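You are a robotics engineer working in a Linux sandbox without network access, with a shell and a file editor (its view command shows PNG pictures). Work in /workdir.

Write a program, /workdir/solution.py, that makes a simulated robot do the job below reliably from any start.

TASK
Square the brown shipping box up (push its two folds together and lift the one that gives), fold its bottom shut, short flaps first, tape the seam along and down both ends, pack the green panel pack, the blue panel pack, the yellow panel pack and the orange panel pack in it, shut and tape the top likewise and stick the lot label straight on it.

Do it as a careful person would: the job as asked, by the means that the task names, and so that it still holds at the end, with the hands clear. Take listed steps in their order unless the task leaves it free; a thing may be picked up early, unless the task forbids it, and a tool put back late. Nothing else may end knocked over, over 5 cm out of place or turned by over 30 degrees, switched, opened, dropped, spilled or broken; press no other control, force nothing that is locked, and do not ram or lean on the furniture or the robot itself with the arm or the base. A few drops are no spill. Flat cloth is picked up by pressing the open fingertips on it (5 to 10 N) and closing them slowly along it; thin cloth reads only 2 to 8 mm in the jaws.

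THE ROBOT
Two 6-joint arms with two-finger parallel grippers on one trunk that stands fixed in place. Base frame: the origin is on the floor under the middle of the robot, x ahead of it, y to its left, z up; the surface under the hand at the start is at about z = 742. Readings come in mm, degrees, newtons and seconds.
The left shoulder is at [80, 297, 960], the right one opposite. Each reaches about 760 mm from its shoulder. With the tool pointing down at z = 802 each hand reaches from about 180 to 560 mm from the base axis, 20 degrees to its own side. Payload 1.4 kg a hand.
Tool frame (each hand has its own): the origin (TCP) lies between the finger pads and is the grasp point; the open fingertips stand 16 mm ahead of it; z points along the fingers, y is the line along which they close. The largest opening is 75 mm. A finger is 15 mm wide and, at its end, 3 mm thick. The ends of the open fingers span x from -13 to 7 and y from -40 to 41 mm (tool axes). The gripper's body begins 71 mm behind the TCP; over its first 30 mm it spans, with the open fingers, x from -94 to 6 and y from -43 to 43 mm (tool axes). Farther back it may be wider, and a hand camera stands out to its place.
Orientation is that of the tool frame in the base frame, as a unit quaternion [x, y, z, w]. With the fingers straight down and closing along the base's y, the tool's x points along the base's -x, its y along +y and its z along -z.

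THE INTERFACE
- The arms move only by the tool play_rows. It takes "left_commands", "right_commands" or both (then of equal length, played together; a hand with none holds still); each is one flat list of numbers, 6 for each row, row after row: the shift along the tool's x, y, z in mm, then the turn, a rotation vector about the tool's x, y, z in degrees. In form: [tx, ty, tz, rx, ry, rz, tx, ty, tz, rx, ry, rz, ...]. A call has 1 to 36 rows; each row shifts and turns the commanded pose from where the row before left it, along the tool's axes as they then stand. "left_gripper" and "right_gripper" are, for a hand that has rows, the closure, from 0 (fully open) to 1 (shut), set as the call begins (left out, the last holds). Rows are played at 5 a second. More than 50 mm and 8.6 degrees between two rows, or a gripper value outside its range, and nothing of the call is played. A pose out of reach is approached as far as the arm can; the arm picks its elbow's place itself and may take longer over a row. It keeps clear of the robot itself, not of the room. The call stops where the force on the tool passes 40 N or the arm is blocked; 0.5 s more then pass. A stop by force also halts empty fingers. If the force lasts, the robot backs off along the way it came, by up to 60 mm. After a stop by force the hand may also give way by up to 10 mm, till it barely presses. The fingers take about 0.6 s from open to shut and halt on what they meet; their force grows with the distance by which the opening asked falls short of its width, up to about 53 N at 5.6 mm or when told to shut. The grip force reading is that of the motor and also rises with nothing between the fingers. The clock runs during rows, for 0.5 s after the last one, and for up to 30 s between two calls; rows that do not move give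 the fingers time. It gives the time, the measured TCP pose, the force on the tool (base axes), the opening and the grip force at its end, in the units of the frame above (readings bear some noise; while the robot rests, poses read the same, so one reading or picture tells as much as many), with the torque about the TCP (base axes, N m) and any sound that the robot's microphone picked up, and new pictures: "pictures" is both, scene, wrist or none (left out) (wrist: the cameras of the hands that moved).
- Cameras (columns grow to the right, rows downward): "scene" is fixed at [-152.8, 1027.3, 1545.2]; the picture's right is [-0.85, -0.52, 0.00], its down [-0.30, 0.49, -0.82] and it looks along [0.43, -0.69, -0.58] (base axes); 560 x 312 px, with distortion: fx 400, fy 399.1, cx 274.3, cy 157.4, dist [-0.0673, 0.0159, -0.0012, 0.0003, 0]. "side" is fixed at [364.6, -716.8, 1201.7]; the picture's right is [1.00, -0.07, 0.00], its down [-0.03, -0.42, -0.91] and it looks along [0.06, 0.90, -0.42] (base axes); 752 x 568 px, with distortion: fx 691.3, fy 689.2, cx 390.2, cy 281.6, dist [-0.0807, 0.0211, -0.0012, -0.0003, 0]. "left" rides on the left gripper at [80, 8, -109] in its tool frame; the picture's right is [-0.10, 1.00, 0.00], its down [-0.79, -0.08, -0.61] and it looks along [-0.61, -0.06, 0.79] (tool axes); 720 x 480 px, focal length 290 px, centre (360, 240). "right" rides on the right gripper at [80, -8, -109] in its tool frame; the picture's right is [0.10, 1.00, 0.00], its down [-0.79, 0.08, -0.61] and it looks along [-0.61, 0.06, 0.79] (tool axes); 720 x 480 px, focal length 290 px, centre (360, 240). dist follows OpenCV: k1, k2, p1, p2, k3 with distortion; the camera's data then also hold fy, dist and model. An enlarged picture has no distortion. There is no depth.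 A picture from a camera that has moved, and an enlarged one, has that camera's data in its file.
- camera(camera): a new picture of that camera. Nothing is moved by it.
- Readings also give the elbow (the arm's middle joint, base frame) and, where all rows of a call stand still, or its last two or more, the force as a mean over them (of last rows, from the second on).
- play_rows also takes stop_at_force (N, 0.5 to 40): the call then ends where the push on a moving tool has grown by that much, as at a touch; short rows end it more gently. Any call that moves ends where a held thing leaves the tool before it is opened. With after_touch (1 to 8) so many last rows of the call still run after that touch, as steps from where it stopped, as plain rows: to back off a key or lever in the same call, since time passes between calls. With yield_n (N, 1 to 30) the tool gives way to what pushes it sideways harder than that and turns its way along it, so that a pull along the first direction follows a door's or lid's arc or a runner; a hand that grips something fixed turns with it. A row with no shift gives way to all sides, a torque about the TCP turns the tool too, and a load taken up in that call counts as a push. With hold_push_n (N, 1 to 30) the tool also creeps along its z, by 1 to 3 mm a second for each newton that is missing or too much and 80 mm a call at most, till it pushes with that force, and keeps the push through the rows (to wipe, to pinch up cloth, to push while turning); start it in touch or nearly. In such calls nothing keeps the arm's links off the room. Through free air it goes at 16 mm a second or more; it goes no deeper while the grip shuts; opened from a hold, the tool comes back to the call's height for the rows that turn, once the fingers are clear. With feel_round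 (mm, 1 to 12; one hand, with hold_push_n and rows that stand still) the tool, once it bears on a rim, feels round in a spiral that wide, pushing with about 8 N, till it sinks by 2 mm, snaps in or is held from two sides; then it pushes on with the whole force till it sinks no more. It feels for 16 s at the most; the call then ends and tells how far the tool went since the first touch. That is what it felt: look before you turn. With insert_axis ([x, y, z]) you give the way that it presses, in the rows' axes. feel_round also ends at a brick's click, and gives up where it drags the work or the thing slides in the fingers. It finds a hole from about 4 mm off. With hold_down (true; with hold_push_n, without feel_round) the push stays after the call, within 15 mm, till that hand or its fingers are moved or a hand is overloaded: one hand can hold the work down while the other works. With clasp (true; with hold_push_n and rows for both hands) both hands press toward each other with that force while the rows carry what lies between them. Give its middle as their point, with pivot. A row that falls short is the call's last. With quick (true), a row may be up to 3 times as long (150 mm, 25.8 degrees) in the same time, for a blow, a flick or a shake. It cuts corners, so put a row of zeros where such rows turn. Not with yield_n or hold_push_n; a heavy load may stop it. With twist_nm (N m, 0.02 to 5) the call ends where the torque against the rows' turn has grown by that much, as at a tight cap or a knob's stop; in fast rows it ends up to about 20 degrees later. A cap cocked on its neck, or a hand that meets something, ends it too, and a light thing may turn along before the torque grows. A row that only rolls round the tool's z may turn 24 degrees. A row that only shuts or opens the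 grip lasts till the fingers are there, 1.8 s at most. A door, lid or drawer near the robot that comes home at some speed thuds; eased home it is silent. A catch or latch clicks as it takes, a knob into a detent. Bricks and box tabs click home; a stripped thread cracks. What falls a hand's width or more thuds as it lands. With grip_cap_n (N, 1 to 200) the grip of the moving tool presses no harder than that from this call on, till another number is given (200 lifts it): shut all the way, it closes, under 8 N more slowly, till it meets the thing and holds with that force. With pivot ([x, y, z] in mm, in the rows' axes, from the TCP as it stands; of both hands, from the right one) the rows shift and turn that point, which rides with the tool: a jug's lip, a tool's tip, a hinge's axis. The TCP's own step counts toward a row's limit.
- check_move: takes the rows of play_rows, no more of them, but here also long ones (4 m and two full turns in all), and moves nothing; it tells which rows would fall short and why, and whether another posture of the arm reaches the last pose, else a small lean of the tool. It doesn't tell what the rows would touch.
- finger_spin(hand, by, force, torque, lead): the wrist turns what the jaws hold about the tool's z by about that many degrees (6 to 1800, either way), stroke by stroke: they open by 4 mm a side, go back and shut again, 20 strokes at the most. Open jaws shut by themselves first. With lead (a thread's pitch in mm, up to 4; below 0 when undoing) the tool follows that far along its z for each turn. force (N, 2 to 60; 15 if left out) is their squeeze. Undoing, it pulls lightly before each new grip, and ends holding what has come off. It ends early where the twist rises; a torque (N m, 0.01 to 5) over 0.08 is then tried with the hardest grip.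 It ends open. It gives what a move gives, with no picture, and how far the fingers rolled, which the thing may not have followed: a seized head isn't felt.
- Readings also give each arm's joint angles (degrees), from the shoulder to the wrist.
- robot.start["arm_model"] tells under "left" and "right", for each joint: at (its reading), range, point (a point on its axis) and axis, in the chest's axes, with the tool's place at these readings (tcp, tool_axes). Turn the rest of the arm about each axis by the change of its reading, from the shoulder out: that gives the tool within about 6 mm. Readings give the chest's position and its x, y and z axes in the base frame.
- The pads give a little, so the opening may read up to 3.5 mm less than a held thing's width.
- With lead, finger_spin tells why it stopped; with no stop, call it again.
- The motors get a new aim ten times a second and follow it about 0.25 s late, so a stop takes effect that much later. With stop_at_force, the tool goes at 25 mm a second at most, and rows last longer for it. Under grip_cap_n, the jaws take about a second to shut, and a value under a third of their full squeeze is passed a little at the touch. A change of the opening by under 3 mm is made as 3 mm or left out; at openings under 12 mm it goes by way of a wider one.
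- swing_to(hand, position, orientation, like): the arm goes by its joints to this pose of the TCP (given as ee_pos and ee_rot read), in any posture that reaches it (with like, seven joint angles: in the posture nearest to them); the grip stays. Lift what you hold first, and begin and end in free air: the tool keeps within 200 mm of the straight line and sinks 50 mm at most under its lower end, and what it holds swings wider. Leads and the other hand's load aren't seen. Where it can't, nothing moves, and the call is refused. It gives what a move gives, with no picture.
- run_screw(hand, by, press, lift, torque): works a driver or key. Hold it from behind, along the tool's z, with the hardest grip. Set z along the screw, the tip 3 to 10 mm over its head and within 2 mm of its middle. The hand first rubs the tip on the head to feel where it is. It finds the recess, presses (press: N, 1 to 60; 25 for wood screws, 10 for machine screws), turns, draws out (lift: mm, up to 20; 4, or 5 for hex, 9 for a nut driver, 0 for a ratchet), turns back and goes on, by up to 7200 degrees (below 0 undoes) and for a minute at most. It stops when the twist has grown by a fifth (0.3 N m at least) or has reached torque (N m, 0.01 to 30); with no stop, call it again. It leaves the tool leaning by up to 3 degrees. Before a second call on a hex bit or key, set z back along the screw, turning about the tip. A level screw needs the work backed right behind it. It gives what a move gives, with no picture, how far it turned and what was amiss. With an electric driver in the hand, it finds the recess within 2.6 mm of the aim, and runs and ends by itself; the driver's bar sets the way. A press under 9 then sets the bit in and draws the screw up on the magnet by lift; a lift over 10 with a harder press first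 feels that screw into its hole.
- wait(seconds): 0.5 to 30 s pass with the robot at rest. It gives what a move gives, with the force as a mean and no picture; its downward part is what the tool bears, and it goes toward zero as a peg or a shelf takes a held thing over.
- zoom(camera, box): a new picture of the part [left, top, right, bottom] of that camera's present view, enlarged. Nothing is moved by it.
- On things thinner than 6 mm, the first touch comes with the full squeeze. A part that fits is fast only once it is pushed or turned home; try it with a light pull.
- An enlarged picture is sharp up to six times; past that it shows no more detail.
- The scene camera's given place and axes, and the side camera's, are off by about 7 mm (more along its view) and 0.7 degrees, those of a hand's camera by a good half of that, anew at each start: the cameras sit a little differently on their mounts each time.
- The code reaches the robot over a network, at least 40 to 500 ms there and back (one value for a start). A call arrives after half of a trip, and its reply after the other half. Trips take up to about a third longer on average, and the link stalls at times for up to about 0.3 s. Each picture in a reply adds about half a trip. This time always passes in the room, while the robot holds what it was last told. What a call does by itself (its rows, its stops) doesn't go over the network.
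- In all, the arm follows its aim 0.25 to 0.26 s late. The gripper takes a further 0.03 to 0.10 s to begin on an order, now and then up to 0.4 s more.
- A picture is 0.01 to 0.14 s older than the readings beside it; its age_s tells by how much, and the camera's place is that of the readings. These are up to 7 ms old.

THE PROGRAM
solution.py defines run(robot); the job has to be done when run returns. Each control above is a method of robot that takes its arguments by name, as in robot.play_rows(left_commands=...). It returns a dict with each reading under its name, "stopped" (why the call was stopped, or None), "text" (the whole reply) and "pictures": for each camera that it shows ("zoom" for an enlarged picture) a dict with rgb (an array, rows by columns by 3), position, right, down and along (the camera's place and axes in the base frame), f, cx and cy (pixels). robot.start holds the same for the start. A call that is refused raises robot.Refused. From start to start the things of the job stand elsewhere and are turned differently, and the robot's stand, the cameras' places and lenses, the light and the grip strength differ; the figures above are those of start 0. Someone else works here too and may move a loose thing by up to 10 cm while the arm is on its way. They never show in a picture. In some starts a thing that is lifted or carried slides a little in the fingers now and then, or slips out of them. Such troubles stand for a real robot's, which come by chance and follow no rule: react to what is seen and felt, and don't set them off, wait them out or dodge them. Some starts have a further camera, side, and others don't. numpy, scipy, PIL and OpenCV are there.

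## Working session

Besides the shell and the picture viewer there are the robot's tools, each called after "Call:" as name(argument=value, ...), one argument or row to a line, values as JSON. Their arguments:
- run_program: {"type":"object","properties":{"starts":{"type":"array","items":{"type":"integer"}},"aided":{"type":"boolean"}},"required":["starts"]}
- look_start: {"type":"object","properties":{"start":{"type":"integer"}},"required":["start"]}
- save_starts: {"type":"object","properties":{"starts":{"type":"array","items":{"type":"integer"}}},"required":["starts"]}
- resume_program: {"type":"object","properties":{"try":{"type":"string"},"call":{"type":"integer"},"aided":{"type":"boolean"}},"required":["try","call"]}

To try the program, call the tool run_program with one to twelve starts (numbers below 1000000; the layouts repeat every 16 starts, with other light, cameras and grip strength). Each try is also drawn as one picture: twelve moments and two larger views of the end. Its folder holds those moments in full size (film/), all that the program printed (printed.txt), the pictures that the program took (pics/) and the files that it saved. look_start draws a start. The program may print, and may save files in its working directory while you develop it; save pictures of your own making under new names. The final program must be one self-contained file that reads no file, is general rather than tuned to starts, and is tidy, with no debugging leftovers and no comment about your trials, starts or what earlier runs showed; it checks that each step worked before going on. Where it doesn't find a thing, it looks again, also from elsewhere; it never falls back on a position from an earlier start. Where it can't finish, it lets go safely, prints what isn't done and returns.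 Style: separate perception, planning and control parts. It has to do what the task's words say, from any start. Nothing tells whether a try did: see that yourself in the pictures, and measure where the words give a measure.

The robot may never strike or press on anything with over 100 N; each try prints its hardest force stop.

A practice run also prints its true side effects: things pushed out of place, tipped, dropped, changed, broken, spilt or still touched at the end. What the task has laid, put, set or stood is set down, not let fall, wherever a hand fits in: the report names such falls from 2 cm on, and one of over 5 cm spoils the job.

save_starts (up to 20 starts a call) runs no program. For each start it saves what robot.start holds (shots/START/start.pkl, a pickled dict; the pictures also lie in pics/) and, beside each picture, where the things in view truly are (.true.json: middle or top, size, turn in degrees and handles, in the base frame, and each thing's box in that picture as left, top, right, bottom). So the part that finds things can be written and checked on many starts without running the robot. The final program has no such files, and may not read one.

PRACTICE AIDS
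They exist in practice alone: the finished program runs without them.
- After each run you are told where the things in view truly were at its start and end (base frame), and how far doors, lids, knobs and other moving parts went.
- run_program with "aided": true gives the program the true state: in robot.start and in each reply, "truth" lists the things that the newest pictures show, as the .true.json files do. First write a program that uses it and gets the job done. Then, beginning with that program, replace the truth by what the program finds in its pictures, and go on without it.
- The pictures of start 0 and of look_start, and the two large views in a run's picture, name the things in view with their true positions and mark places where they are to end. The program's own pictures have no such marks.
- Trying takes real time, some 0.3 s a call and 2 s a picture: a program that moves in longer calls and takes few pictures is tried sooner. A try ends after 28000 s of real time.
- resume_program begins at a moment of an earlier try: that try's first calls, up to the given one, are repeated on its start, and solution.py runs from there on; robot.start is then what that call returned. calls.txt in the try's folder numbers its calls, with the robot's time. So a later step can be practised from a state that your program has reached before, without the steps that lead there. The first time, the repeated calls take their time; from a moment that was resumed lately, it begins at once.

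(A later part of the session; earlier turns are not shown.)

View /workdir/view/m.png

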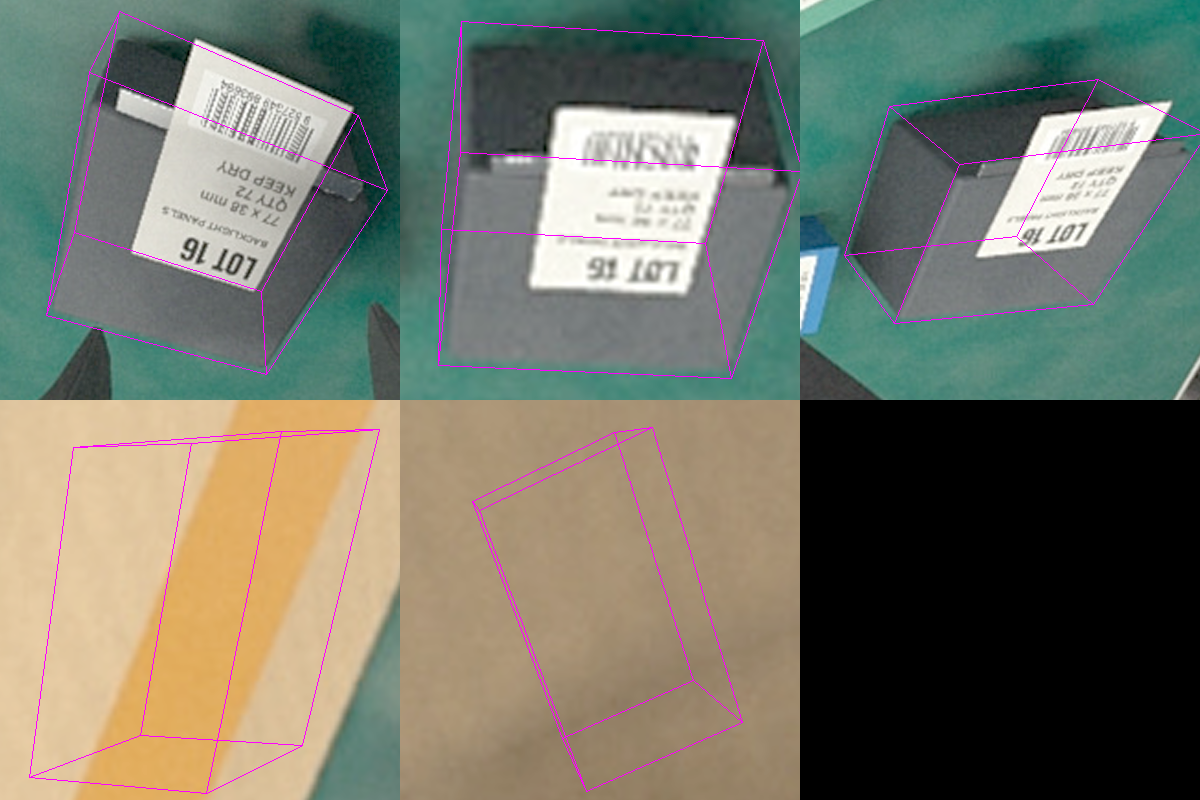

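```bash
cd /workdir && ls && wc -l src/*.py
```

```text
build.py
dev
old
pics
runs
shots
solution.py
src
start0
tools
view
   131 src/10_geometry.py
   105 src/20_arm.py
   120 src/25_things.py
    88 src/30_view.py
   192 src/40_calibration.py
   125 src/45_fitting.py
    76 src/47_scene.py
   264 src/55_strokes.py
   104 src/60_clearance.py
   249 src/65_planner.py
   184 src/70_control.py
   168 src/80_worker.py
   413 src/90_job.py
  2219 total
```

```bash
cd /workdir && cat src/90_job.py
```

```text
# ======================================================================================
# Control: the job
# ======================================================================================


class Job(Worker):
    """The steps of the job; each one looks before it acts and checks what it has done."""

    def __init__(self, robot):
        super().__init__(robot)
        self.spot = self.room = None
        self.packed = []

    def steps(self):
        return [('look the table over', self.survey), ('square the box up', self.square), ('stand it bottom up', self.stand_up),
                ('fold the bottom shut', self.fold_bottom), ('tape the bottom', self.tape), ('turn the box upright', self.flip),
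                *[('pack the %s panel pack' % colour, partial(self.pack, colour)) for colour in PACK_COLOURS],
                ('fold the top shut', self.fold_top), ('tape the top', self.tape), ('put the tape gun back', self.return_gun),
                ('stick the lot label on', self.label)]

    # ---- getting ready

    def calibrate(self):
        """Measures both arms' errors by viewing the still scene from many postures; gives the scene's points."""
        rig, postures = self.rig, np.array(CALIBRATION_POSTURES, float)
        for hand in sorted(HANDS, key=lambda hand: -SIDE[hand] * rig.tool(hand).p[1]):
            rig.arms[hand].errors[:] = 0
            rig.travel(hand, rig.arms[hand].forward(postures[0]), self.scene.blocks(), WIDEST)
        views = []
        for posture in postures:
            rig.sweep({hand: [posture] for hand in HANDS})
            views += rig.look(*HANDS)
        points, sound = calibrate_arms(rig.arms, views)
        if not sound:
            raise Setback('the arms could not be calibrated')
        return points

    def survey(self):
        self.scene.fixed = FURNITURE + [find_card(self.calibrate()), NOT_YET_SEEN[1]]
        views = self.look_around()
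        for name in self.scene:
            self.find(name, views)
        error = height_error(self.scene, views)
        for arm in self.rig.arms.values():
            arm.errors[8] -= error
        for view in views:
            view.place()
        for name in self.scene:
            self.note(name, views)
        self.scene.fixed, self.scene.table = self.scene.fixed[:-1], find_table(views)
        self.spot, self.room = self.plan.work_spot()

    def hand_for(self, colour):
        thing = self.scene[colour] if self.scene[colour].pose else self.find(colour)
        return 'left' if thing.pose.p[1] > 0 else 'right'

    def take_pack(self, hand, colour, tilts):
        self.take(hand, colour, lambda thing: need(*self.plan.pack_grip(thing, hand, tilts), 'grip the %s pack' % colour, -10),
                  PACK_OPENING, 12)

    def move_pack(self, colour, room):
        """Sets a pack down out of the way, where it is easy to pick up."""
        hand = next((hand for hand in HANDS if self.rig.loads[hand]), None) or self.hand_for(colour)
        origin = self.scene[colour].pose
        if not self.rig.loads[hand]:
            self.take_pack(hand, colour, (0, 12, 25, 40))
        load = self.rig.loads[hand]
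        grips = [load.grip, Pose(load.grip.p, axes(-EZ, load.grip.R[:, 0] * EX))]
        origin = origin or self.rig.tool(hand) @ load.grip.inv()
        self.set_down(hand, self.plan.parking(load.thing, origin, hand, grips, PACK_OPENING, room, range(0, 360, 45)), PACK_OPENING)

    def make_room(self, room):
        for name in self.plan.in_the_way(room):
            self.persist(self.turn_gun if name == 'tape gun' else partial(self.move_pack, name), np.vstack([room, self.room]))

    # ---- squaring the box up

    def square(self):
        """Opens the flat box and works its corners till they stay square."""
        box = self.see_box(sleeve(self.scene['box'].joints[0]))
        for height in (-1, -2.3, .2, -1.6, -.4, -3, -1, -2, 0):
            box, shift = self.lay_sleeve_out(box)
            if box.joints[0] < 5:
                self.part_folds(box.pose, height)
                box = self.see_box(sleeve(12))
            else:
                self.raise_fold(box.pose, box.joints[0], shift)
                box = self.see_box(sleeve(88), box.pose @ Pose(EX * shift))
            if box.joints[0] > 82:
                return
        raise Failure('the box does not open')

    def lay_sleeve_out(self, box):
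        """Draws the flat box to where both hands reach its folds, and clears the room round it."""
        for may_drag in (True, True, False):
            goal, shift, room = self.plan.squaring_plan(box.pose, self.spot, may_drag and box.joints[0] < 5)
            self.make_room(room)
            if goal is box.pose:
                return box, shift
            self.perform([Motion(hand, dragging_path(box.pose, goal, hand)) for hand in HANDS], 7)
            box = self.see_box(pose=goal)

    def part_folds(self, flat, height):
        """Pushes the folds together, harder and harder, and lifts the right one; that takes a push right on its crease."""
        rig = self.rig
        for hand, step in fold_pinch(flat, 2, 0, 12).items():
            self.go(hand, step.moved(EZ * 30), 0)
        self.confirm_box()
        height += self.feel_height(flat)

        def pinch(*how):
            left, right = fold_pinch(flat, *how).values()
            return {'left': [left], 'right': [right.moved(EZ * height)]}

        def closing():
            return sum(rig.overshoot(hand) for hand in HANDS)
        rig.follow(pinch(2, 0, 12), step=7)
        rig.settle('right', .7)
        for force in (1, 5):
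            rig.follow(pinch(2, force), step=4)
        slack = closing()
        for force in (8, 11, 14, 17, 20) if slack < 18 else ():
            rig.follow(pinch(30, force), step=4)
            if closing() > np.clip(slack, -4, 8) - 7:
                rig.follow(together([fold_raising(flat, angle, fold_lift) for angle in (50, 62)]), step=7)
                break
        rig.follow(together([fold_pinch(flat, 30, 2), fold_pinch(flat, 12, 0, 12)]), step=8)
        rig.follow({hand: [rig.target(hand).moved(EZ * 40)] for hand in HANDS})

    def feel_height(self, flat):
        """How much higher than expected the right fingertip finds the flat box's top."""
        rig = self.rig
        top = [fold_lift(flat @ Pose((-165, 0, 4.5 + above)), 2, -EZ * force) for above, force in ((20, 0), (0, 0), (0, 4))]
        rig.move('right', top[0])
        rig.move('right', *top[1:], step=6, rest=1)
        error = np.clip(-rig.overshoot('right'), -6, 6)
        rig.move('right', top[0], fold_pinch(flat, 2, 0, 12)['right'].moved(EZ * 25))
        return error

    def raise_fold(self, flat, angle, shift):
        """Raises the right fold and bends the corners past square, so that they spring back to it."""
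        strokes = squaring_strokes(flat, shift, angle)
        for hand, opening in zip(HANDS, (0, HOOK_OPENING)):
            self.go(hand, strokes['ready'][hand][0], opening)
        self.confirm_box()
        for name, stroke in strokes.items():
            self.rig.follow(stroke, step=14 if name == 'leave' else 8, rest=4 * (name == 'bend'))

    def stand_up(self):
        tube = self.scene['box']
        motions, score = self.plan.both(self.plan.roll, tube.pose, self.spot, 'tape gun', *PACK_COLOURS)
        if score < 3:
            goal = facing_robot(tube.pose.p[0], np.clip(tube.pose.p[1], self.spot.p[1] - 20, self.spot.p[1] + 20))
            self.move_box(self.plan.align, goal, 'turn the sleeve')
            self.see_box(pose=goal)
        self.move_box(self.plan.roll, self.spot, 'stand the box up')
        self.see_box(standing_box(UPTURNED_RIM), at_height(self.spot, UPTURNED_RIM))

    def move_box(self, way, goal, what):
        motions = need(*self.plan.both(way, self.scene['box'].pose, goal, 'tape gun', *PACK_COLOURS), what, -6)
        self.make_room(np.vstack([self.plan.swept(motions), self.room]))
        self.perform(motions)

    def turn_box(self, yaw, tolerance):
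        """Turns the standing box on the spot with a fingertip at each of two opposite corners."""
        for _ in range(ATTEMPTS):
            box = self.scene['box'].pose
            if abs(wrap(yaw - box.yaw)) < tolerance:
                return
            across = level((yaw + box.yaw) / 2 + 90)
            goal = flat_pose(box.p + across * np.clip((self.spot.p - box.p) @ across, -15, 15), yaw)
            motions, score = self.plan.both(self.plan.spin, box, goal)
            if score < 8:
                motions, score = max((motions, score), self.plan.both(self.plan.spin, box, flat_pose(box.p, yaw), ends=True),
                                     key=lambda plan: plan[1])
            self.perform(need(motions, score, 'turn the box'))
            self.see_box(pose=goal)

    def flip(self):
        self.turn_box(facing_robot(*self.scene['box'].pose.p[:2]).yaw, 4)
        self.move_box(self.plan.flip, self.spot, 'turn the box over')
        self.see_box(standing_box(UPRIGHT_RIM), at_height(self.spot, UPRIGHT_RIM))

    # ---- folding flaps

    def crease(self, box, hands, start, top):
        """Bends short flaps far down into the box, so that they spring back to about level."""
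        rig = self.rig
        rig.follow({hand: [short_flap(box, hand, a, force=np.clip((a - start) / 5, 0, 4.5) if start < 90 else 4.5)
                           for a in [*range(start, top, 10), top]] for hand in hands}, step=10, rest=3)
        rig.follow({hand: [short_flap(box, hand, a) for a in range(top - 10, 55, -10)]
                    + [short_flap(box, hand, 55, 60), short_flap(box, hand, 10, 100)] for hand in hands}, step=14)

    def fold_long(self, box, hands):
        """Folds long flaps down, leading each by a little and pressing as hard as its crease asks; tells whether they went."""
        rig, at = self.rig, partial(long_flap, box.pose)
        aims = {hand: box.joints[4 if hand == 'left' else 3] + 15 for hand in hands}
        forces = dict.fromkeys(hands, 5.5)
        for hand in hands:
            self.go(hand, at(hand, -18), 0)
        rig.follow({hand: [at(hand, aims[hand] - 18)] for hand in hands}, step=10)
        for _ in range(16):
            rig.follow({hand: [at(hand, aims[hand], forces[hand])] for hand in hands}, step=8)
            lags = {hand: -rig.overshoot(hand) for hand in hands}
            least = min(aims[hand] - lags[hand] for hand in hands)
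            if min(lags.values()) < -30 or max(forces.values()) > 13:
                break
            for hand in hands:
                aims[hand] = min(aims[hand] - lags[hand] + 13, least + 20, 90)
                forces[hand] += lags[hand] / 7
            if least > 68:
                rig.follow({hand: [at(hand, 90, forces[hand] + 1)] for hand in hands}, step=8, rest=2)
                return True
        rig.follow({hand: [at(hand, min(aims[hand], 45), radius=80), at(hand, 0, radius=110)] for hand in hands}, step=12)
        return False

    def let_flaps_go(self, box):
        self.rig.follow({hand: [long_flap(box, hand, a, max(0, a - 48) / 7) for a in range(90, 29, -10)]
                         + [long_flap(box, hand, 30, 0, 95, 70)] for hand in HANDS}, step=10)
        if self.see_box(standing_box(box.p[2], 80, 48)).joints[3:].min() < 35:
            raise Setback('a long flap has not stayed folded')

    def fold_bottom(self):
        box = self.see_box()
        if box.joints[3:].max() < 20:
            for hand in HANDS:
                self.go(hand, short_flap(box.pose, hand, -30, 55), 0)
            self.confirm_box()
            self.crease(box.pose, HANDS, -10, 166)
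            box = self.see_box(standing_box(UPTURNED_RIM, 85, 0))
        if not self.fold_long(box, HANDS):
            raise Setback('the long flaps are blocked')
        self.let_flaps_go(box.pose)

    def fold_top(self):
        """The packs leave room to crease the right short flap only; the left one is held down till a long flap covers it."""
        rig, box = self.rig, self.see_box()
        at = {'left': partial(short_flap, box.pose, 'left', aside=28), 'right': partial(short_flap, box.pose, 'right')}
        short_first = box.joints[3:].max() < 20
        if short_first:
            for hand in HANDS:
                self.go(hand, at[hand](-30, 55), 0)
            self.confirm_box()
            rig.follow({hand: [at[hand](a, force=np.clip(a / 5, 0, 4.5)) for a in range(-10, 91, 10)] for hand in HANDS}, step=10)
            rig.move('left', at['left'](96, 40, 5, 19), at['left'](96, 40, 14, 19), step=8)
            self.crease(box.pose, ['right'], 100, 166)
            rig.move('left', at['left'](96, 40, 0, 25), at['left'](96, 60, 0, 30), at['left'](96, 60, 19, 30), step=8)
        if not self.fold_long(box, ['right']):
            raise Setback('the near flap is blocked')
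        rig.move('right', *[long_flap(box.pose, 'right', 90, force, 38, 17) for force in (8, 19)], step=8)
        if short_first:
            rig.move('left', at['left'](90, 60, 0, 30), at['left'](60, 80, 0, 30), at['left'](10, 110), step=12)
        if not self.fold_long(box, ['left']):
            raise Setback('the far flap is blocked')
        self.let_flaps_go(box.pose)

    # ---- packing

    def pack(self, colour):
        rig = self.rig
        hand = next((hand for hand in HANDS if rig.loads[hand]), None) or self.hand_for(colour)
        if not rig.loads[hand]:
            if self.plan.pack_grip(self.scene[colour], hand, (0,))[1] < 0:
                self.move_pack(colour, self.room)
            self.take_pack(hand, colour, (0,))
        box = self.see_box().pose
        x, y, layer = PACK_SLOTS[len(self.packed)]
        slot = x, y, MAT_Z + 2 * BOARD + layer * self.packed[-2].bulk[0][0][2] if layer else MAT_Z + 2 * BOARD

        def way_in():
            load = self.check_load(hand)
            motions = (Motion(hand, packing_path(box, hand, load, slot, tilt), 46, load) for tilt in (15, 22, 30, 38))
            return need(*self.plan.choose(motions, None), 'reach into the box').steps
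        entry, *inside = way_in()
        self.go(hand, entry, then=inside)
        entry, between, low, standing = way_in()
        rig.move(hand, entry, between, step=12)
        rig.settle(hand)
        rig.move(hand, low, step=9)
        rig.move(hand, standing, step=4)
        thing = rig.loads[hand].thing
        if rig.tool(hand).p[2] - standing.pose.p[2] > 15:
            rig.move(hand, between, entry, step=12)
            raise Setback('the %s pack does not go down' % colour)
        self.release(hand, rig.opening(hand) + 9)
        rig.move(hand, between, entry, step=15)
        self.packed.append(self.scene.pop(thing.name))
        rig.look(hand)

    # ---- taping

    def gun_parking(self, near, room):
        return self.plan.parking(self.scene['tape gun'], near, 'right', [CARRY_GRIP, WORK_GRIP], GUN_OPENING, room, (76, 90, 104, -76, -90, -104))

    def turn_gun(self, room):
        """Lays the gun out of the way, turned so that the wrist can take it in its working grip."""
        if not self.rig.loads['right']:
            self.take('right', 'tape gun', lambda gun: CARRY_GRIP, GUN_OPENING, 200)
        self.set_down('right', self.gun_parking(self.rig.tool('right') @ CARRY_GRIP.inv(), room), GUN_OPENING)

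    def tape(self):
        rig, gun = self.rig, self.scene['tape gun']
        self.turn_box(TAPING_YAW, 7)
        if self.plan.gripping(gun, (gun if gun.pose else self.find('tape gun')).pose, 'right', WORK_GRIP, GUN_OPENING) < 5:
            self.persist(self.turn_gun, self.room)
        rest = gun.pose
        self.take('right', 'tape gun', lambda gun: WORK_GRIP, GUN_OPENING, 200)
        rig.shift('right', EZ * 90, step=15)
        box = self.see_box().pose
        self.lay_tape(box)
        self.set_down('right', rest, GUN_OPENING)
        self.find('box', self.watch_box((box.yaw - 10, box.yaw + 140)))

    def lay_tape(self, box):
        """Rolls tape up the right end, along the seam and down the left end, while the left hand holds the flaps and the box."""
        rig = self.rig
        steady = need(*self.plan.steadying(box, rig.loads['right']), 'hold the box for taping').steps
        self.go('left', seam_hold(box, 80), WIDEST)
        rig.move('left', seam_hold(box, 45), seam_hold(box, 30, 11), seam_hold(box, 0, 11), step=8, rest=2)
        rig.grip('left', 30)
        self.scene.put(standing_box(box.p[2], 90, 90, 10), box)
        self.go('right', taping_strokes(box, rig.loads['right'].grip)['ready'][0])
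        strokes = taping_strokes(box, self.check_load('right').grip)
        self.roll_on(strokes['up'])
        self.roll_on(strokes['over'])
        rig.move('left', seam_hold(box), seam_hold(box, 30), step=12)
        self.go('left', steady[0], 0)
        rig.move('left', *steady[1:], step=8)
        rig.move('right', *strokes['along'], step=8)
        self.roll_on(strokes['down'] + strokes['cut'])
        rig.move('left', *steady[1::-1], step=12)
        rig.travel('left', self.rest_pose('left'), self.scene.blocks())
        rig.move('right', *strokes['off'], step=14)

    def roll_on(self, stroke):
        """Presses the roller on where the stroke begins to press, and shifts the rest to where the surface is felt to be."""
        rig = self.rig
        pressed = next(k for k, step in enumerate(stroke) if step.push.any()) + 2
        rig.move('right', *stroke[:pressed], step=8)
        felt = unit(stroke[pressed].push) * np.clip(rig.overshoot('right'), -5, 15)
        rig.move('right', *[step.moved(felt) for step in stroke[pressed:]], step=8)

    def return_gun(self):
        gun = self.scene['tape gun']
        if gun.pose and not moved_much(gun.origin or gun.pose, gun.pose, 15, 8):
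            return
        if not self.rig.loads['right']:
            self.take('right', 'tape gun', lambda gun: CARRY_GRIP, GUN_OPENING, 200)
        if moved_much(gun.origin, self.set_down('right', gun.origin, GUN_OPENING).pose, 25, 12):
            raise Setback('the tape gun does not lie where it lay')

    # ---- labelling

    def label(self):
        rig, box = self.rig, self.see_box().pose
        label = self.scene['lot label']
        bearing = heading(outward('left', label.pose.p))
        self.go('left', self.plan.viewpoint('left', label.pose.p, bearing, self.plan.space(), 230, 62), WIDEST)
        label = self.find('lot label', rig.look('left'))
        grip, place = self.plan.labelling(label, box)
        self.peel_label(label, grip)
        self.stick_label(grip, place)
        self.see_box()

    def peel_label(self, label, grip):
        rig, pinch = self.rig, label.pose @ grip
        self.go('left', pinch @ Pose(-EZ * 40), 22)
        rig.settle('left')
        rig.move('left', pinch, step=8)
        rig.settle('left')
        rig.grip('left', 0)
        rig.move('left', *[pinch.moved(label.pose.R @ way) for way in ((0, -15, 10), (0, -25, 35))], step=5)
        rig.shift('left', EZ * 35, step=10)
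        rig.loads['left'] = Load(label, grip)

    def stick_label(self, grip, place):
        rig, laid = self.rig, place @ grip
        self.go('left', laid.moved(EZ * 60))
        rig.move('left', laid.moved(EZ * 36), step=8)
        rig.settle('left')
        rig.look('right')
        rig.move('left', laid.moved(EZ * 4), step=4)
        rig.loads['left'] = None
        top, space = Space(self.scene['box'].blocks()), self.plan.space('box', spheres=rig.spheres('left'))

        def dab(R, x, y):
            return [touch(place @ (x, y, 0), -EZ, R, *press) for press in ((0, 20), (0, 0), (7, 0), (7, 0), (0, 0), (0, 12))]
        R = need(*best(attitudes(-place.R[:, 1], (20, 35, 50)),
                       lambda R, floor: self.plan.rate(Motion('right', dab(R, 0, 25)[:3]), floor, space, [top] * 3)), 'press the label on')
        self.go('right', dab(R, 0, 25)[0], 0)
        rig.move('right', *dab(R, 0, 25)[1:4], step=8)
        rig.grip('left', 8)
        back = -unit(laid.R[:, 2] * (1, 1, 0))
        rig.move('left', laid.moved(back * 15 + EZ * 4), step=4)
        rig.move('left', laid.moved(back * 45 + EZ * 4), laid.moved(back * 60 + EZ * 40), step=10)
        self.go('left', self.rest_pose('left'))
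        rig.move('right', *dab(R, 0, 25)[4:], *[step for x, y in ((0, 0), (0, -30)) for step in dab(R, x, y)], step=8)

    def finish(self):
        for hand in HANDS:
            self.go(hand, self.rest_pose(hand))


def run(robot):
    job = Job(robot)
    steps = job.steps()
    try:
        while steps:
            job.persist(steps[0][1])
            steps.pop(0)
    except (Failure, robot.Refused) as failure:
        print('Stopped because %s. Not done: %s.' % (failure, '; '.join(name for name, _ in steps)))
    job.finish()
```

```bash
cd /workdir && cat src/80_worker.py src/70_control.py
```

```text
# ======================================================================================
# Control: looking, picking up and setting down
# ======================================================================================

ATTEMPTS = 3


def moved_much(before, after, distance=10, angle=6):
    return (before.gap(after) > vec(distance, angle)).any()


class Worker:
    """The robot's basic skills."""

    def __init__(self, robot):
        self.rig, self.scene = Rig(robot), Scene()
        self.plan = Planner(self.rig.arms, self.scene)

    def persist(self, action, *arguments):
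        """Does something, backing off and starting anew after each setback."""
        for attempt in range(ATTEMPTS, 0, -1):
            try:
                return action(*arguments)
            except Setback as setback:
                if attempt == 1:
                    raise
                print('Trying again: %s.' % setback)
                self.back_off()

    def back_off(self):
        """Takes the hands off whatever they touch, and forgets what has slipped out of them."""
        rig = self.rig
        for hand in HANDS:
            if rig.loads[hand] and rig.loads[hand].thing.weight and rig.opening(hand) < 12:
                rig.loads[hand] = None
        paths = {}
        for hand in HANDS:
            tool = rig.tool(hand)
            ways = [tool.moved(EZ * up - tool.R[:, 2] * back) for up, back in ((15, 35), (35, 10), (0, 35), (0, 15), (0, 0))]
            motions = [Motion(hand, [way], rig.opening(hand), rig.loads[hand]) for way in ways]
            paths[hand] = [tool] + self.plan.choose(motions, self.plan.space(spheres=rig.spheres(OTHER[hand])))[0].steps
        rig.follow(paths, step=10)

    def go(self, hand, goal, opening=None, then=()):
        """Takes a hand to a pose; the other hand first makes way for that and for the waypoints that follow."""
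        rig, other = self.rig, OTHER[hand]
        there = self.plan.swept([Motion(hand, [goal, *then], WIDEST, rig.loads[hand])])
        pressing = rig.last[other] and rig.last[other].push.any()
        if not pressing and not rig.loads[other] and apart(there, rig.spheres(other)) < (30 if then else 5):
            rig.travel(other, self.rest_pose(other), self.scene.blocks())
        rig.travel(hand, goal, self.scene.blocks(), opening)

    def rest_pose(self, hand):
        return self.rig.arms[hand].forward(vec(*SURVEY_POSTURES[0]))

    def perform(self, motions, step=10):
        """Brings both hands to the box and leads them through their motions together."""
        for motion in motions:
            self.go(motion.hand, motion.steps[0], motion.opening)
        self.confirm_box()
        self.rig.follow({motion.hand: motion.steps[1:] for motion in motions}, step=step)

    # ---- looking

    def look_around(self, aside=0):
        """Views of the whole table from both hands."""
        rig, views = self.rig, []
        for posture in np.array(SURVEY_POSTURES, float) - (aside, 0, 0, 0, 0, aside):
            for hand in HANDS:
                pose = rig.arms[hand].forward(posture)
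                space = self.plan.space(spheres=rig.spheres(OTHER[hand]))
                if not rig.loads[hand] and self.plan.rate(Motion(hand, [pose], WIDEST), space=space) > -30 \
                        and space.clearance(rig.body(hand, WIDEST), posture) > 10:
                    rig.travel(hand, rig.arms[hand].pose_at(posture), self.scene.blocks(), WIDEST)
                    views += rig.look(hand)
        return views

    def note(self, name, views):
        """Updates a thing's place from these views; gives the thing if they show it."""
        found = recognise(self.scene[name], views) if views else None
        if not found:
            return None
        thing, sighting = found
        thing.joints = sighting.joints
        return self.scene.put(thing, at_height(sighting.pose, thing.z))

    def find(self, name, views=()):
        """Finds a thing in these views, or else by looking around from several places."""
        thing = self.note(name, views) or self.note(name, self.look_around()) or self.note(name, self.look_around(25))
        if not thing:
            raise Failure('the %s is not to be seen' % name)
        return thing

    def watch_box(self, bearings=(-60, 60)):
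        """Views of the box from each free hand."""
        middle = self.scene['box'].blocks()[0].pose.p
        hands = [hand for hand in HANDS if not self.rig.loads[hand]]
        for hand in hands:
            space = self.plan.space(spheres=self.rig.spheres(OTHER[hand]))
            self.go(hand, self.plan.viewpoint(hand, middle, bearings[HANDS.index(hand)], space), WIDEST)
        return self.rig.look(*hands)

    def see_box(self, form=None, pose=None):
        """Looks at the box, which is expected to have this form and pose."""
        self.scene.put(form or self.scene['box'], pose or self.scene['box'].pose)
        return self.find('box', self.watch_box())

    def confirm_box(self, *hands):
        """A last look from where the hands are, to make sure that the box still stands where they expect it."""
        box = self.scene['box']
        sighting = fit_shape(Shape(box.shape.layers, box.joints, box.shape.spreads), self.rig.look(*hands or HANDS), box.pose)
        if sighting.share < .5 or sighting.sound() and moved_much(box.pose, sighting.pose, 12):
            raise Setback('the box has moved')

    # ---- picking up and setting down

    def take(self, hand, name, choose_grip, opening, force):
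        """Grips a thing where a last look from above finds it, and lifts it."""
        rig = self.rig
        thing = self.scene[name] if self.scene[name].pose else self.find(name)
        for _ in range(ATTEMPTS + 1):
            grip, expected = choose_grip(thing), thing.pose
            above = [(expected @ grip).moved(EZ * height) for height in (HOVER, 55)]
            above = self.plan.choose([Motion(hand, [pose]) for pose in above], None)[0].steps[0].pose
            self.go(hand, above, opening)
            thing = self.find(name, rig.look(hand))
            if not moved_much(expected, thing.pose) and not moved_much(above, rig.target(hand)):
                break
        else:
            raise Setback('the %s does not stay put' % name)
        tool = thing.pose @ grip
        rig.move(hand, tool.moved(EZ * 40), tool, step=12)
        rig.settle(hand)
        rig.grip(hand, 0, 5, grip_cap_n=force)
        if abs(rig.opening(hand) - thing.bulk[0][0][1] + 1) > 6 or rig.tool(hand).gap(tool)[0] > 10:
            rig.grip(hand, opening, grip_cap_n=200)
            rig.move(hand, above)
            raise Setback('the grip on the %s missed' % name)
        rig.loads[hand], thing.pose, thing.origin = Load(thing, grip), None, thing.origin or thing.pose
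        rig.move(hand, tool.moved(EZ * 55), step=9)

    def check_load(self, hand):
        """Sees how the held thing lies between the fingers."""
        rig, load = self.rig, self.rig.loads[hand]
        view, = rig.look(hand)
        sighting = fit_shape(load.thing.shape, [view], view.tool @ load.grip.inv(), IN_FINGERS)
        if sighting.share > .35:
            rig.loads[hand] = Load(load.thing, sighting.pose.inv() @ view.tool)
        return rig.loads[hand]

    def release(self, hand, opening):
        self.rig.last[hand], self.rig.loads[hand] = Step(self.rig.target(hand)), None
        self.rig.shift(hand, 0 * EZ)
        self.rig.grip(hand, opening, grip_cap_n=200)

    def set_down(self, hand, place, opening):
        """Sets the held thing down on the table, and sees that it lies there."""
        rig, thing = self.rig, self.rig.loads[hand].thing
        self.go(hand, (place @ rig.loads[hand].grip).moved(EZ * 55))
        tool = place @ self.check_load(hand).grip
        rig.move(hand, tool.moved(EZ * 40), tool.moved(EZ * 8), step=10)
        rig.move(hand, tool.moved(-EZ), step=4)
        self.release(hand, opening)
        self.scene.put(thing, place)
        rig.move(hand, tool.moved(EZ * 55), step=15)
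        return self.find(thing.name, rig.look(hand))


# ======================================================================================
# Control: moving the hands
# ======================================================================================

ROWS_PER_CALL = 36


class Rig:
    """Moves the hands by their true poses and keeps the latest readings."""

    def __init__(self, robot):
        self.robot, self.reading = robot, robot.start
        self.arms = {hand: Arm(hand) for hand in HANDS}
        self.aim = {hand: self.read_pose(hand) for hand in HANDS}
        self.last = dict.fromkeys(HANDS)
        self.loads = dict.fromkeys(HANDS)
        self.unsure = dict.fromkeys(HANDS, False)

    def read_pose(self, hand):
        return Pose(self.reading[hand + '_ee_pos'], Rotation.from_quat(self.reading[hand + '_ee_rot']).as_matrix())

    def angles(self, hand):
        return np.array(self.reading[hand + '_joint angles'])[[0, 1, 3, 4, 5, 6]]

    def asked(self, hand):
        return self.arms[hand].inverse(self.aim[hand])[0]

    def opening(self, hand):
        return self.reading[hand + '_width']

    def force(self, hand):
        return np.array(self.reading.get(hand + '_mean force') or self.reading[hand + '_force'])

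    def torques(self, hand):
        """Outside torques on the joints, from how far the motors trail their command."""
        return np.clip((self.angles(hand) - self.asked(hand)) / JOINT_GIVE, -3, 3)

    def tool(self, hand):
        """Where the tool truly is."""
        return self.arms[hand].correction(self.angles(hand), self.torques(hand)) @ self.read_pose(hand)

    def weight(self, hand):
        return Step(None).forces(self.loads[hand])

    def target(self, hand):
        """The true pose that the present command stands for."""
        return self.last[hand].pose if self.last[hand] else self.arms[hand].pose_at(self.asked(hand), self.weight(hand))

    def angles_for(self, hand, goal):
        step = as_step(goal)
        return self.arms[hand].angles_for(step.pose, step.forces(self.loads[hand]))

    def look(self, *hands):
        """New pictures from these hands' cameras, once they have come to rest."""
        self.play({hand: [self.aim[hand]] for hand in hands}, pictures='wrist')
        return [View(self.reading['pictures'][hand], self.arms[hand], self.angles(hand), self.opening(hand), self.torques(hand),
                     Body(self.arms[OTHER[hand]], self.opening(OTHER[hand])).spheres(self.angles(OTHER[hand]))) for hand in hands]

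    def play(self, commands, openings=None, **options):
        """Plays commanded poses, one a row; tells whether a touch that was asked for ended them."""
        count = max(map(len, commands.values()))
        commands = {hand: poses + poses[-1:] * (count - len(poses)) for hand, poses in commands.items()}
        for first in range(0, count, ROWS_PER_CALL):
            parts = {hand: [self.aim[hand]] + poses[first:first + ROWS_PER_CALL] for hand, poses in commands.items()}
            arguments = {hand + '_gripper': 1 - float(mm) / WIDEST for hand, mm in (openings or {}).items() if mm is not None}
            for hand, poses in parts.items():
                steps = [a.inv() @ b for a, b in zip(poses, poses[1:])]
                arguments[hand + '_commands'] = [float(x) for step in steps for x in (*step.p, *to_rotvec(step.R))]
            self.reading = self.robot.play_rows(**arguments, **options)
            self.aim.update({hand: poses[-1] for hand, poses in parts.items()})
            short = [hand for hand in parts if self.reading['stopped'] or hand + ' hand out of reach' in self.reading['text']]
            for hand in short:
                self.aim[hand], self.last[hand], self.unsure[hand] = self.aim_after_stop(hand, parts[hand]), None, True
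                if re.search(hand + ' hand.*left the tool', self.reading['stopped'] or ''):
                    self.loads[hand] = None
            if short and self.reading['stopped'] and 'stop_at_force' in options:
                return True
            if short:
                raise Setback('a move was ' + (self.reading['stopped'] or 'out of reach').split(';')[0])
        return False

    def aim_after_stop(self, hand, poses):
        """A touch leaves the command on the rows' line, as far along as the tool got; other stops leave it at the tool."""
        if not self.reading['stopped']:
            arm, q = self.arms[hand], self.angles(hand)
            return arm.forward(q - JOINT_GIVE * arm.torques(q, self.weight(hand)))
        if 'now the measured one' in self.reading['stopped']:
            return self.read_pose(hand)
        named = re.search(r'row (\d+)', self.reading['stopped'])
        last = min(int(named.group(1)), len(poses) - 1) if named else len(poses) - 1
        first = max(last - 3, 0) if named else 0
        line = [poses[i].blend(poses[i + 1], part) for i in range(first, last) for part in np.linspace(0, 1, 11)]
        now = self.read_pose(hand)
        return min(line[::-1] or poses[:1], key=lambda pose: np.hypot(*(pose.gap(now) * vec(1, 3))))

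    def resync(self, hand):
        """In free air: makes the robot's commanded pose the known one again."""
        aim = self.aim[hand]
        self.reading = self.robot.swing_to(hand=hand, position=aim.p.tolist(), orientation=Rotation.from_matrix(aim.R).as_quat().tolist(),
                                           like=list(self.reading[hand + '_joint angles']))
        self.unsure[hand] = False

    def follow(self, paths, openings=None, step=30, spin=6, rest=0, **options):
        """Leads the hands through their waypoints together, `step` mm and `spin` degrees a row at most."""
        at = {hand: self.last[hand] or Step(self.target(hand)) for hand in paths}
        drift = {hand: self.asked(hand) - self.angles_for(hand, at[hand])[0] for hand in paths}
        commands = {hand: [] for hand in paths}
        for i in range(max(map(len, paths.values()))):
            to = {hand: as_step(path[min(i, len(path) - 1)]) for hand, path in paths.items()}
            count = 1
            for hand in paths:
                now, then = (commands[hand] or [self.aim[hand]])[-1], self.arms[hand].forward(self.angles_for(hand, to[hand])[0])
                count = max(count, int(np.ceil(np.max(now.gap(then) / vec(step, spin)))))
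            for hand in paths:
                for part in np.arange(1, count + 1) / count:
                    q = self.angles_for(hand, at[hand].blend(to[hand], part))[0] + drift[hand] * (1 - part) * (i == 0)
                    commands[hand].append(self.arms[hand].forward(q))
            at = to
        self.last.update(at)
        return self.play({hand: poses + poses[-1:] * rest for hand, poses in commands.items()}, openings, **options)

    def move(self, hand, *waypoints, **options):
        return self.follow({hand: waypoints}, **options)

    def shift(self, hand, by, **options):
        return self.move(hand, self.target(hand).moved(by), **options)

    def grip(self, hand, opening, rows=3, **options):
        self.play({hand: [self.aim[hand]] * rows}, {hand: opening}, **options)

    def overshoot(self, hand):
        """How far the pressing point of the tool lies beyond its intended place, along its push."""
        step = self.last[hand]
        return (self.tool(hand) @ step.at - step.pose @ step.at) @ unit(step.push)

    def sweep(self, routes, openings=None, pace=1.0):
        """Leads the arms by their joints through lists of joint angles."""
        commands = {}
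        for hand, route in routes.items():
            if self.unsure[hand]:
                self.resync(hand)
            arm = self.arms[hand]
            commands[hand], at, self.last[hand] = [], self.asked(hand), None
            for q in route:
                probe = [arm.forward(at + (q - at) * part) for part in np.linspace(0, 1, 21)]
                count = int(np.ceil(max(1, 20 * np.max([a.gap(b) / vec(42, 8) / pace for a, b in zip(probe, probe[1:])]))))
                commands[hand] += [arm.forward(at + (q - at) * (k + 1) / count) for k in range(count)]
                commands[hand] += commands[hand][-1:] * (q is not route[-1])
                at = q
        self.play(commands, openings)

    def body(self, hand, opening=None):
        return Body(self.arms[hand], self.opening(hand) if opening is None else opening, self.loads[hand] and self.loads[hand].spheres)

    def spheres(self, hand):
        return self.body(hand).spheres(self.angles(hand))

    def travel(self, hand, goal, blocks, opening=None):
        """Takes a hand through free air to a pose, clear of the blocks and of the other arm."""
        arm, pose, space = self.arms[hand], as_step(goal).pose, Space(blocks, self.spheres(OTHER[hand]))
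        ends = arm.angles_for(self.target(hand))[0], arm.angles_for(pose)[0]
        before = self.opening(hand)
        after = before if opening is None else opening
        tight = abs(after - before) > 8 and min(space.clearance(self.body(hand, max(before, after)), q) for q in ends) < 12
        if tight and after < before:
            self.grip(hand, after, 2)
        route = find_route(self.body(hand, min(before, after) if tight else max(before, after)), space, *ends)
        route = [q - JOINT_GIVE * arm.torques(q, self.weight(hand)) for q in route[:-1]] + [self.angles_for(hand, pose)[0]]
        self.sweep({hand: route}, None if tight else {hand: opening}, .7 if self.loads[hand] else 1)
        if self.tool(hand).gap(pose)[0] > 25:
            raise Setback('something holds the %s arm back' % hand)
        if tight and after > before:
            self.grip(hand, after, 2)

    def settle(self, hand, tolerance=1.0):
        """Nudges a resting hand until it is truly where it was sent."""
        goal = self.target(hand)
        for _ in range(2):
            tool, target = self.tool(hand), self.target(hand)
            if not tolerance < np.max(tool.gap(goal) / vec(1, .7)) < 10:
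                break
            self.move(hand, Pose(target.p + goal.p - tool.p, goal.R @ tool.R.T @ target.R))
```

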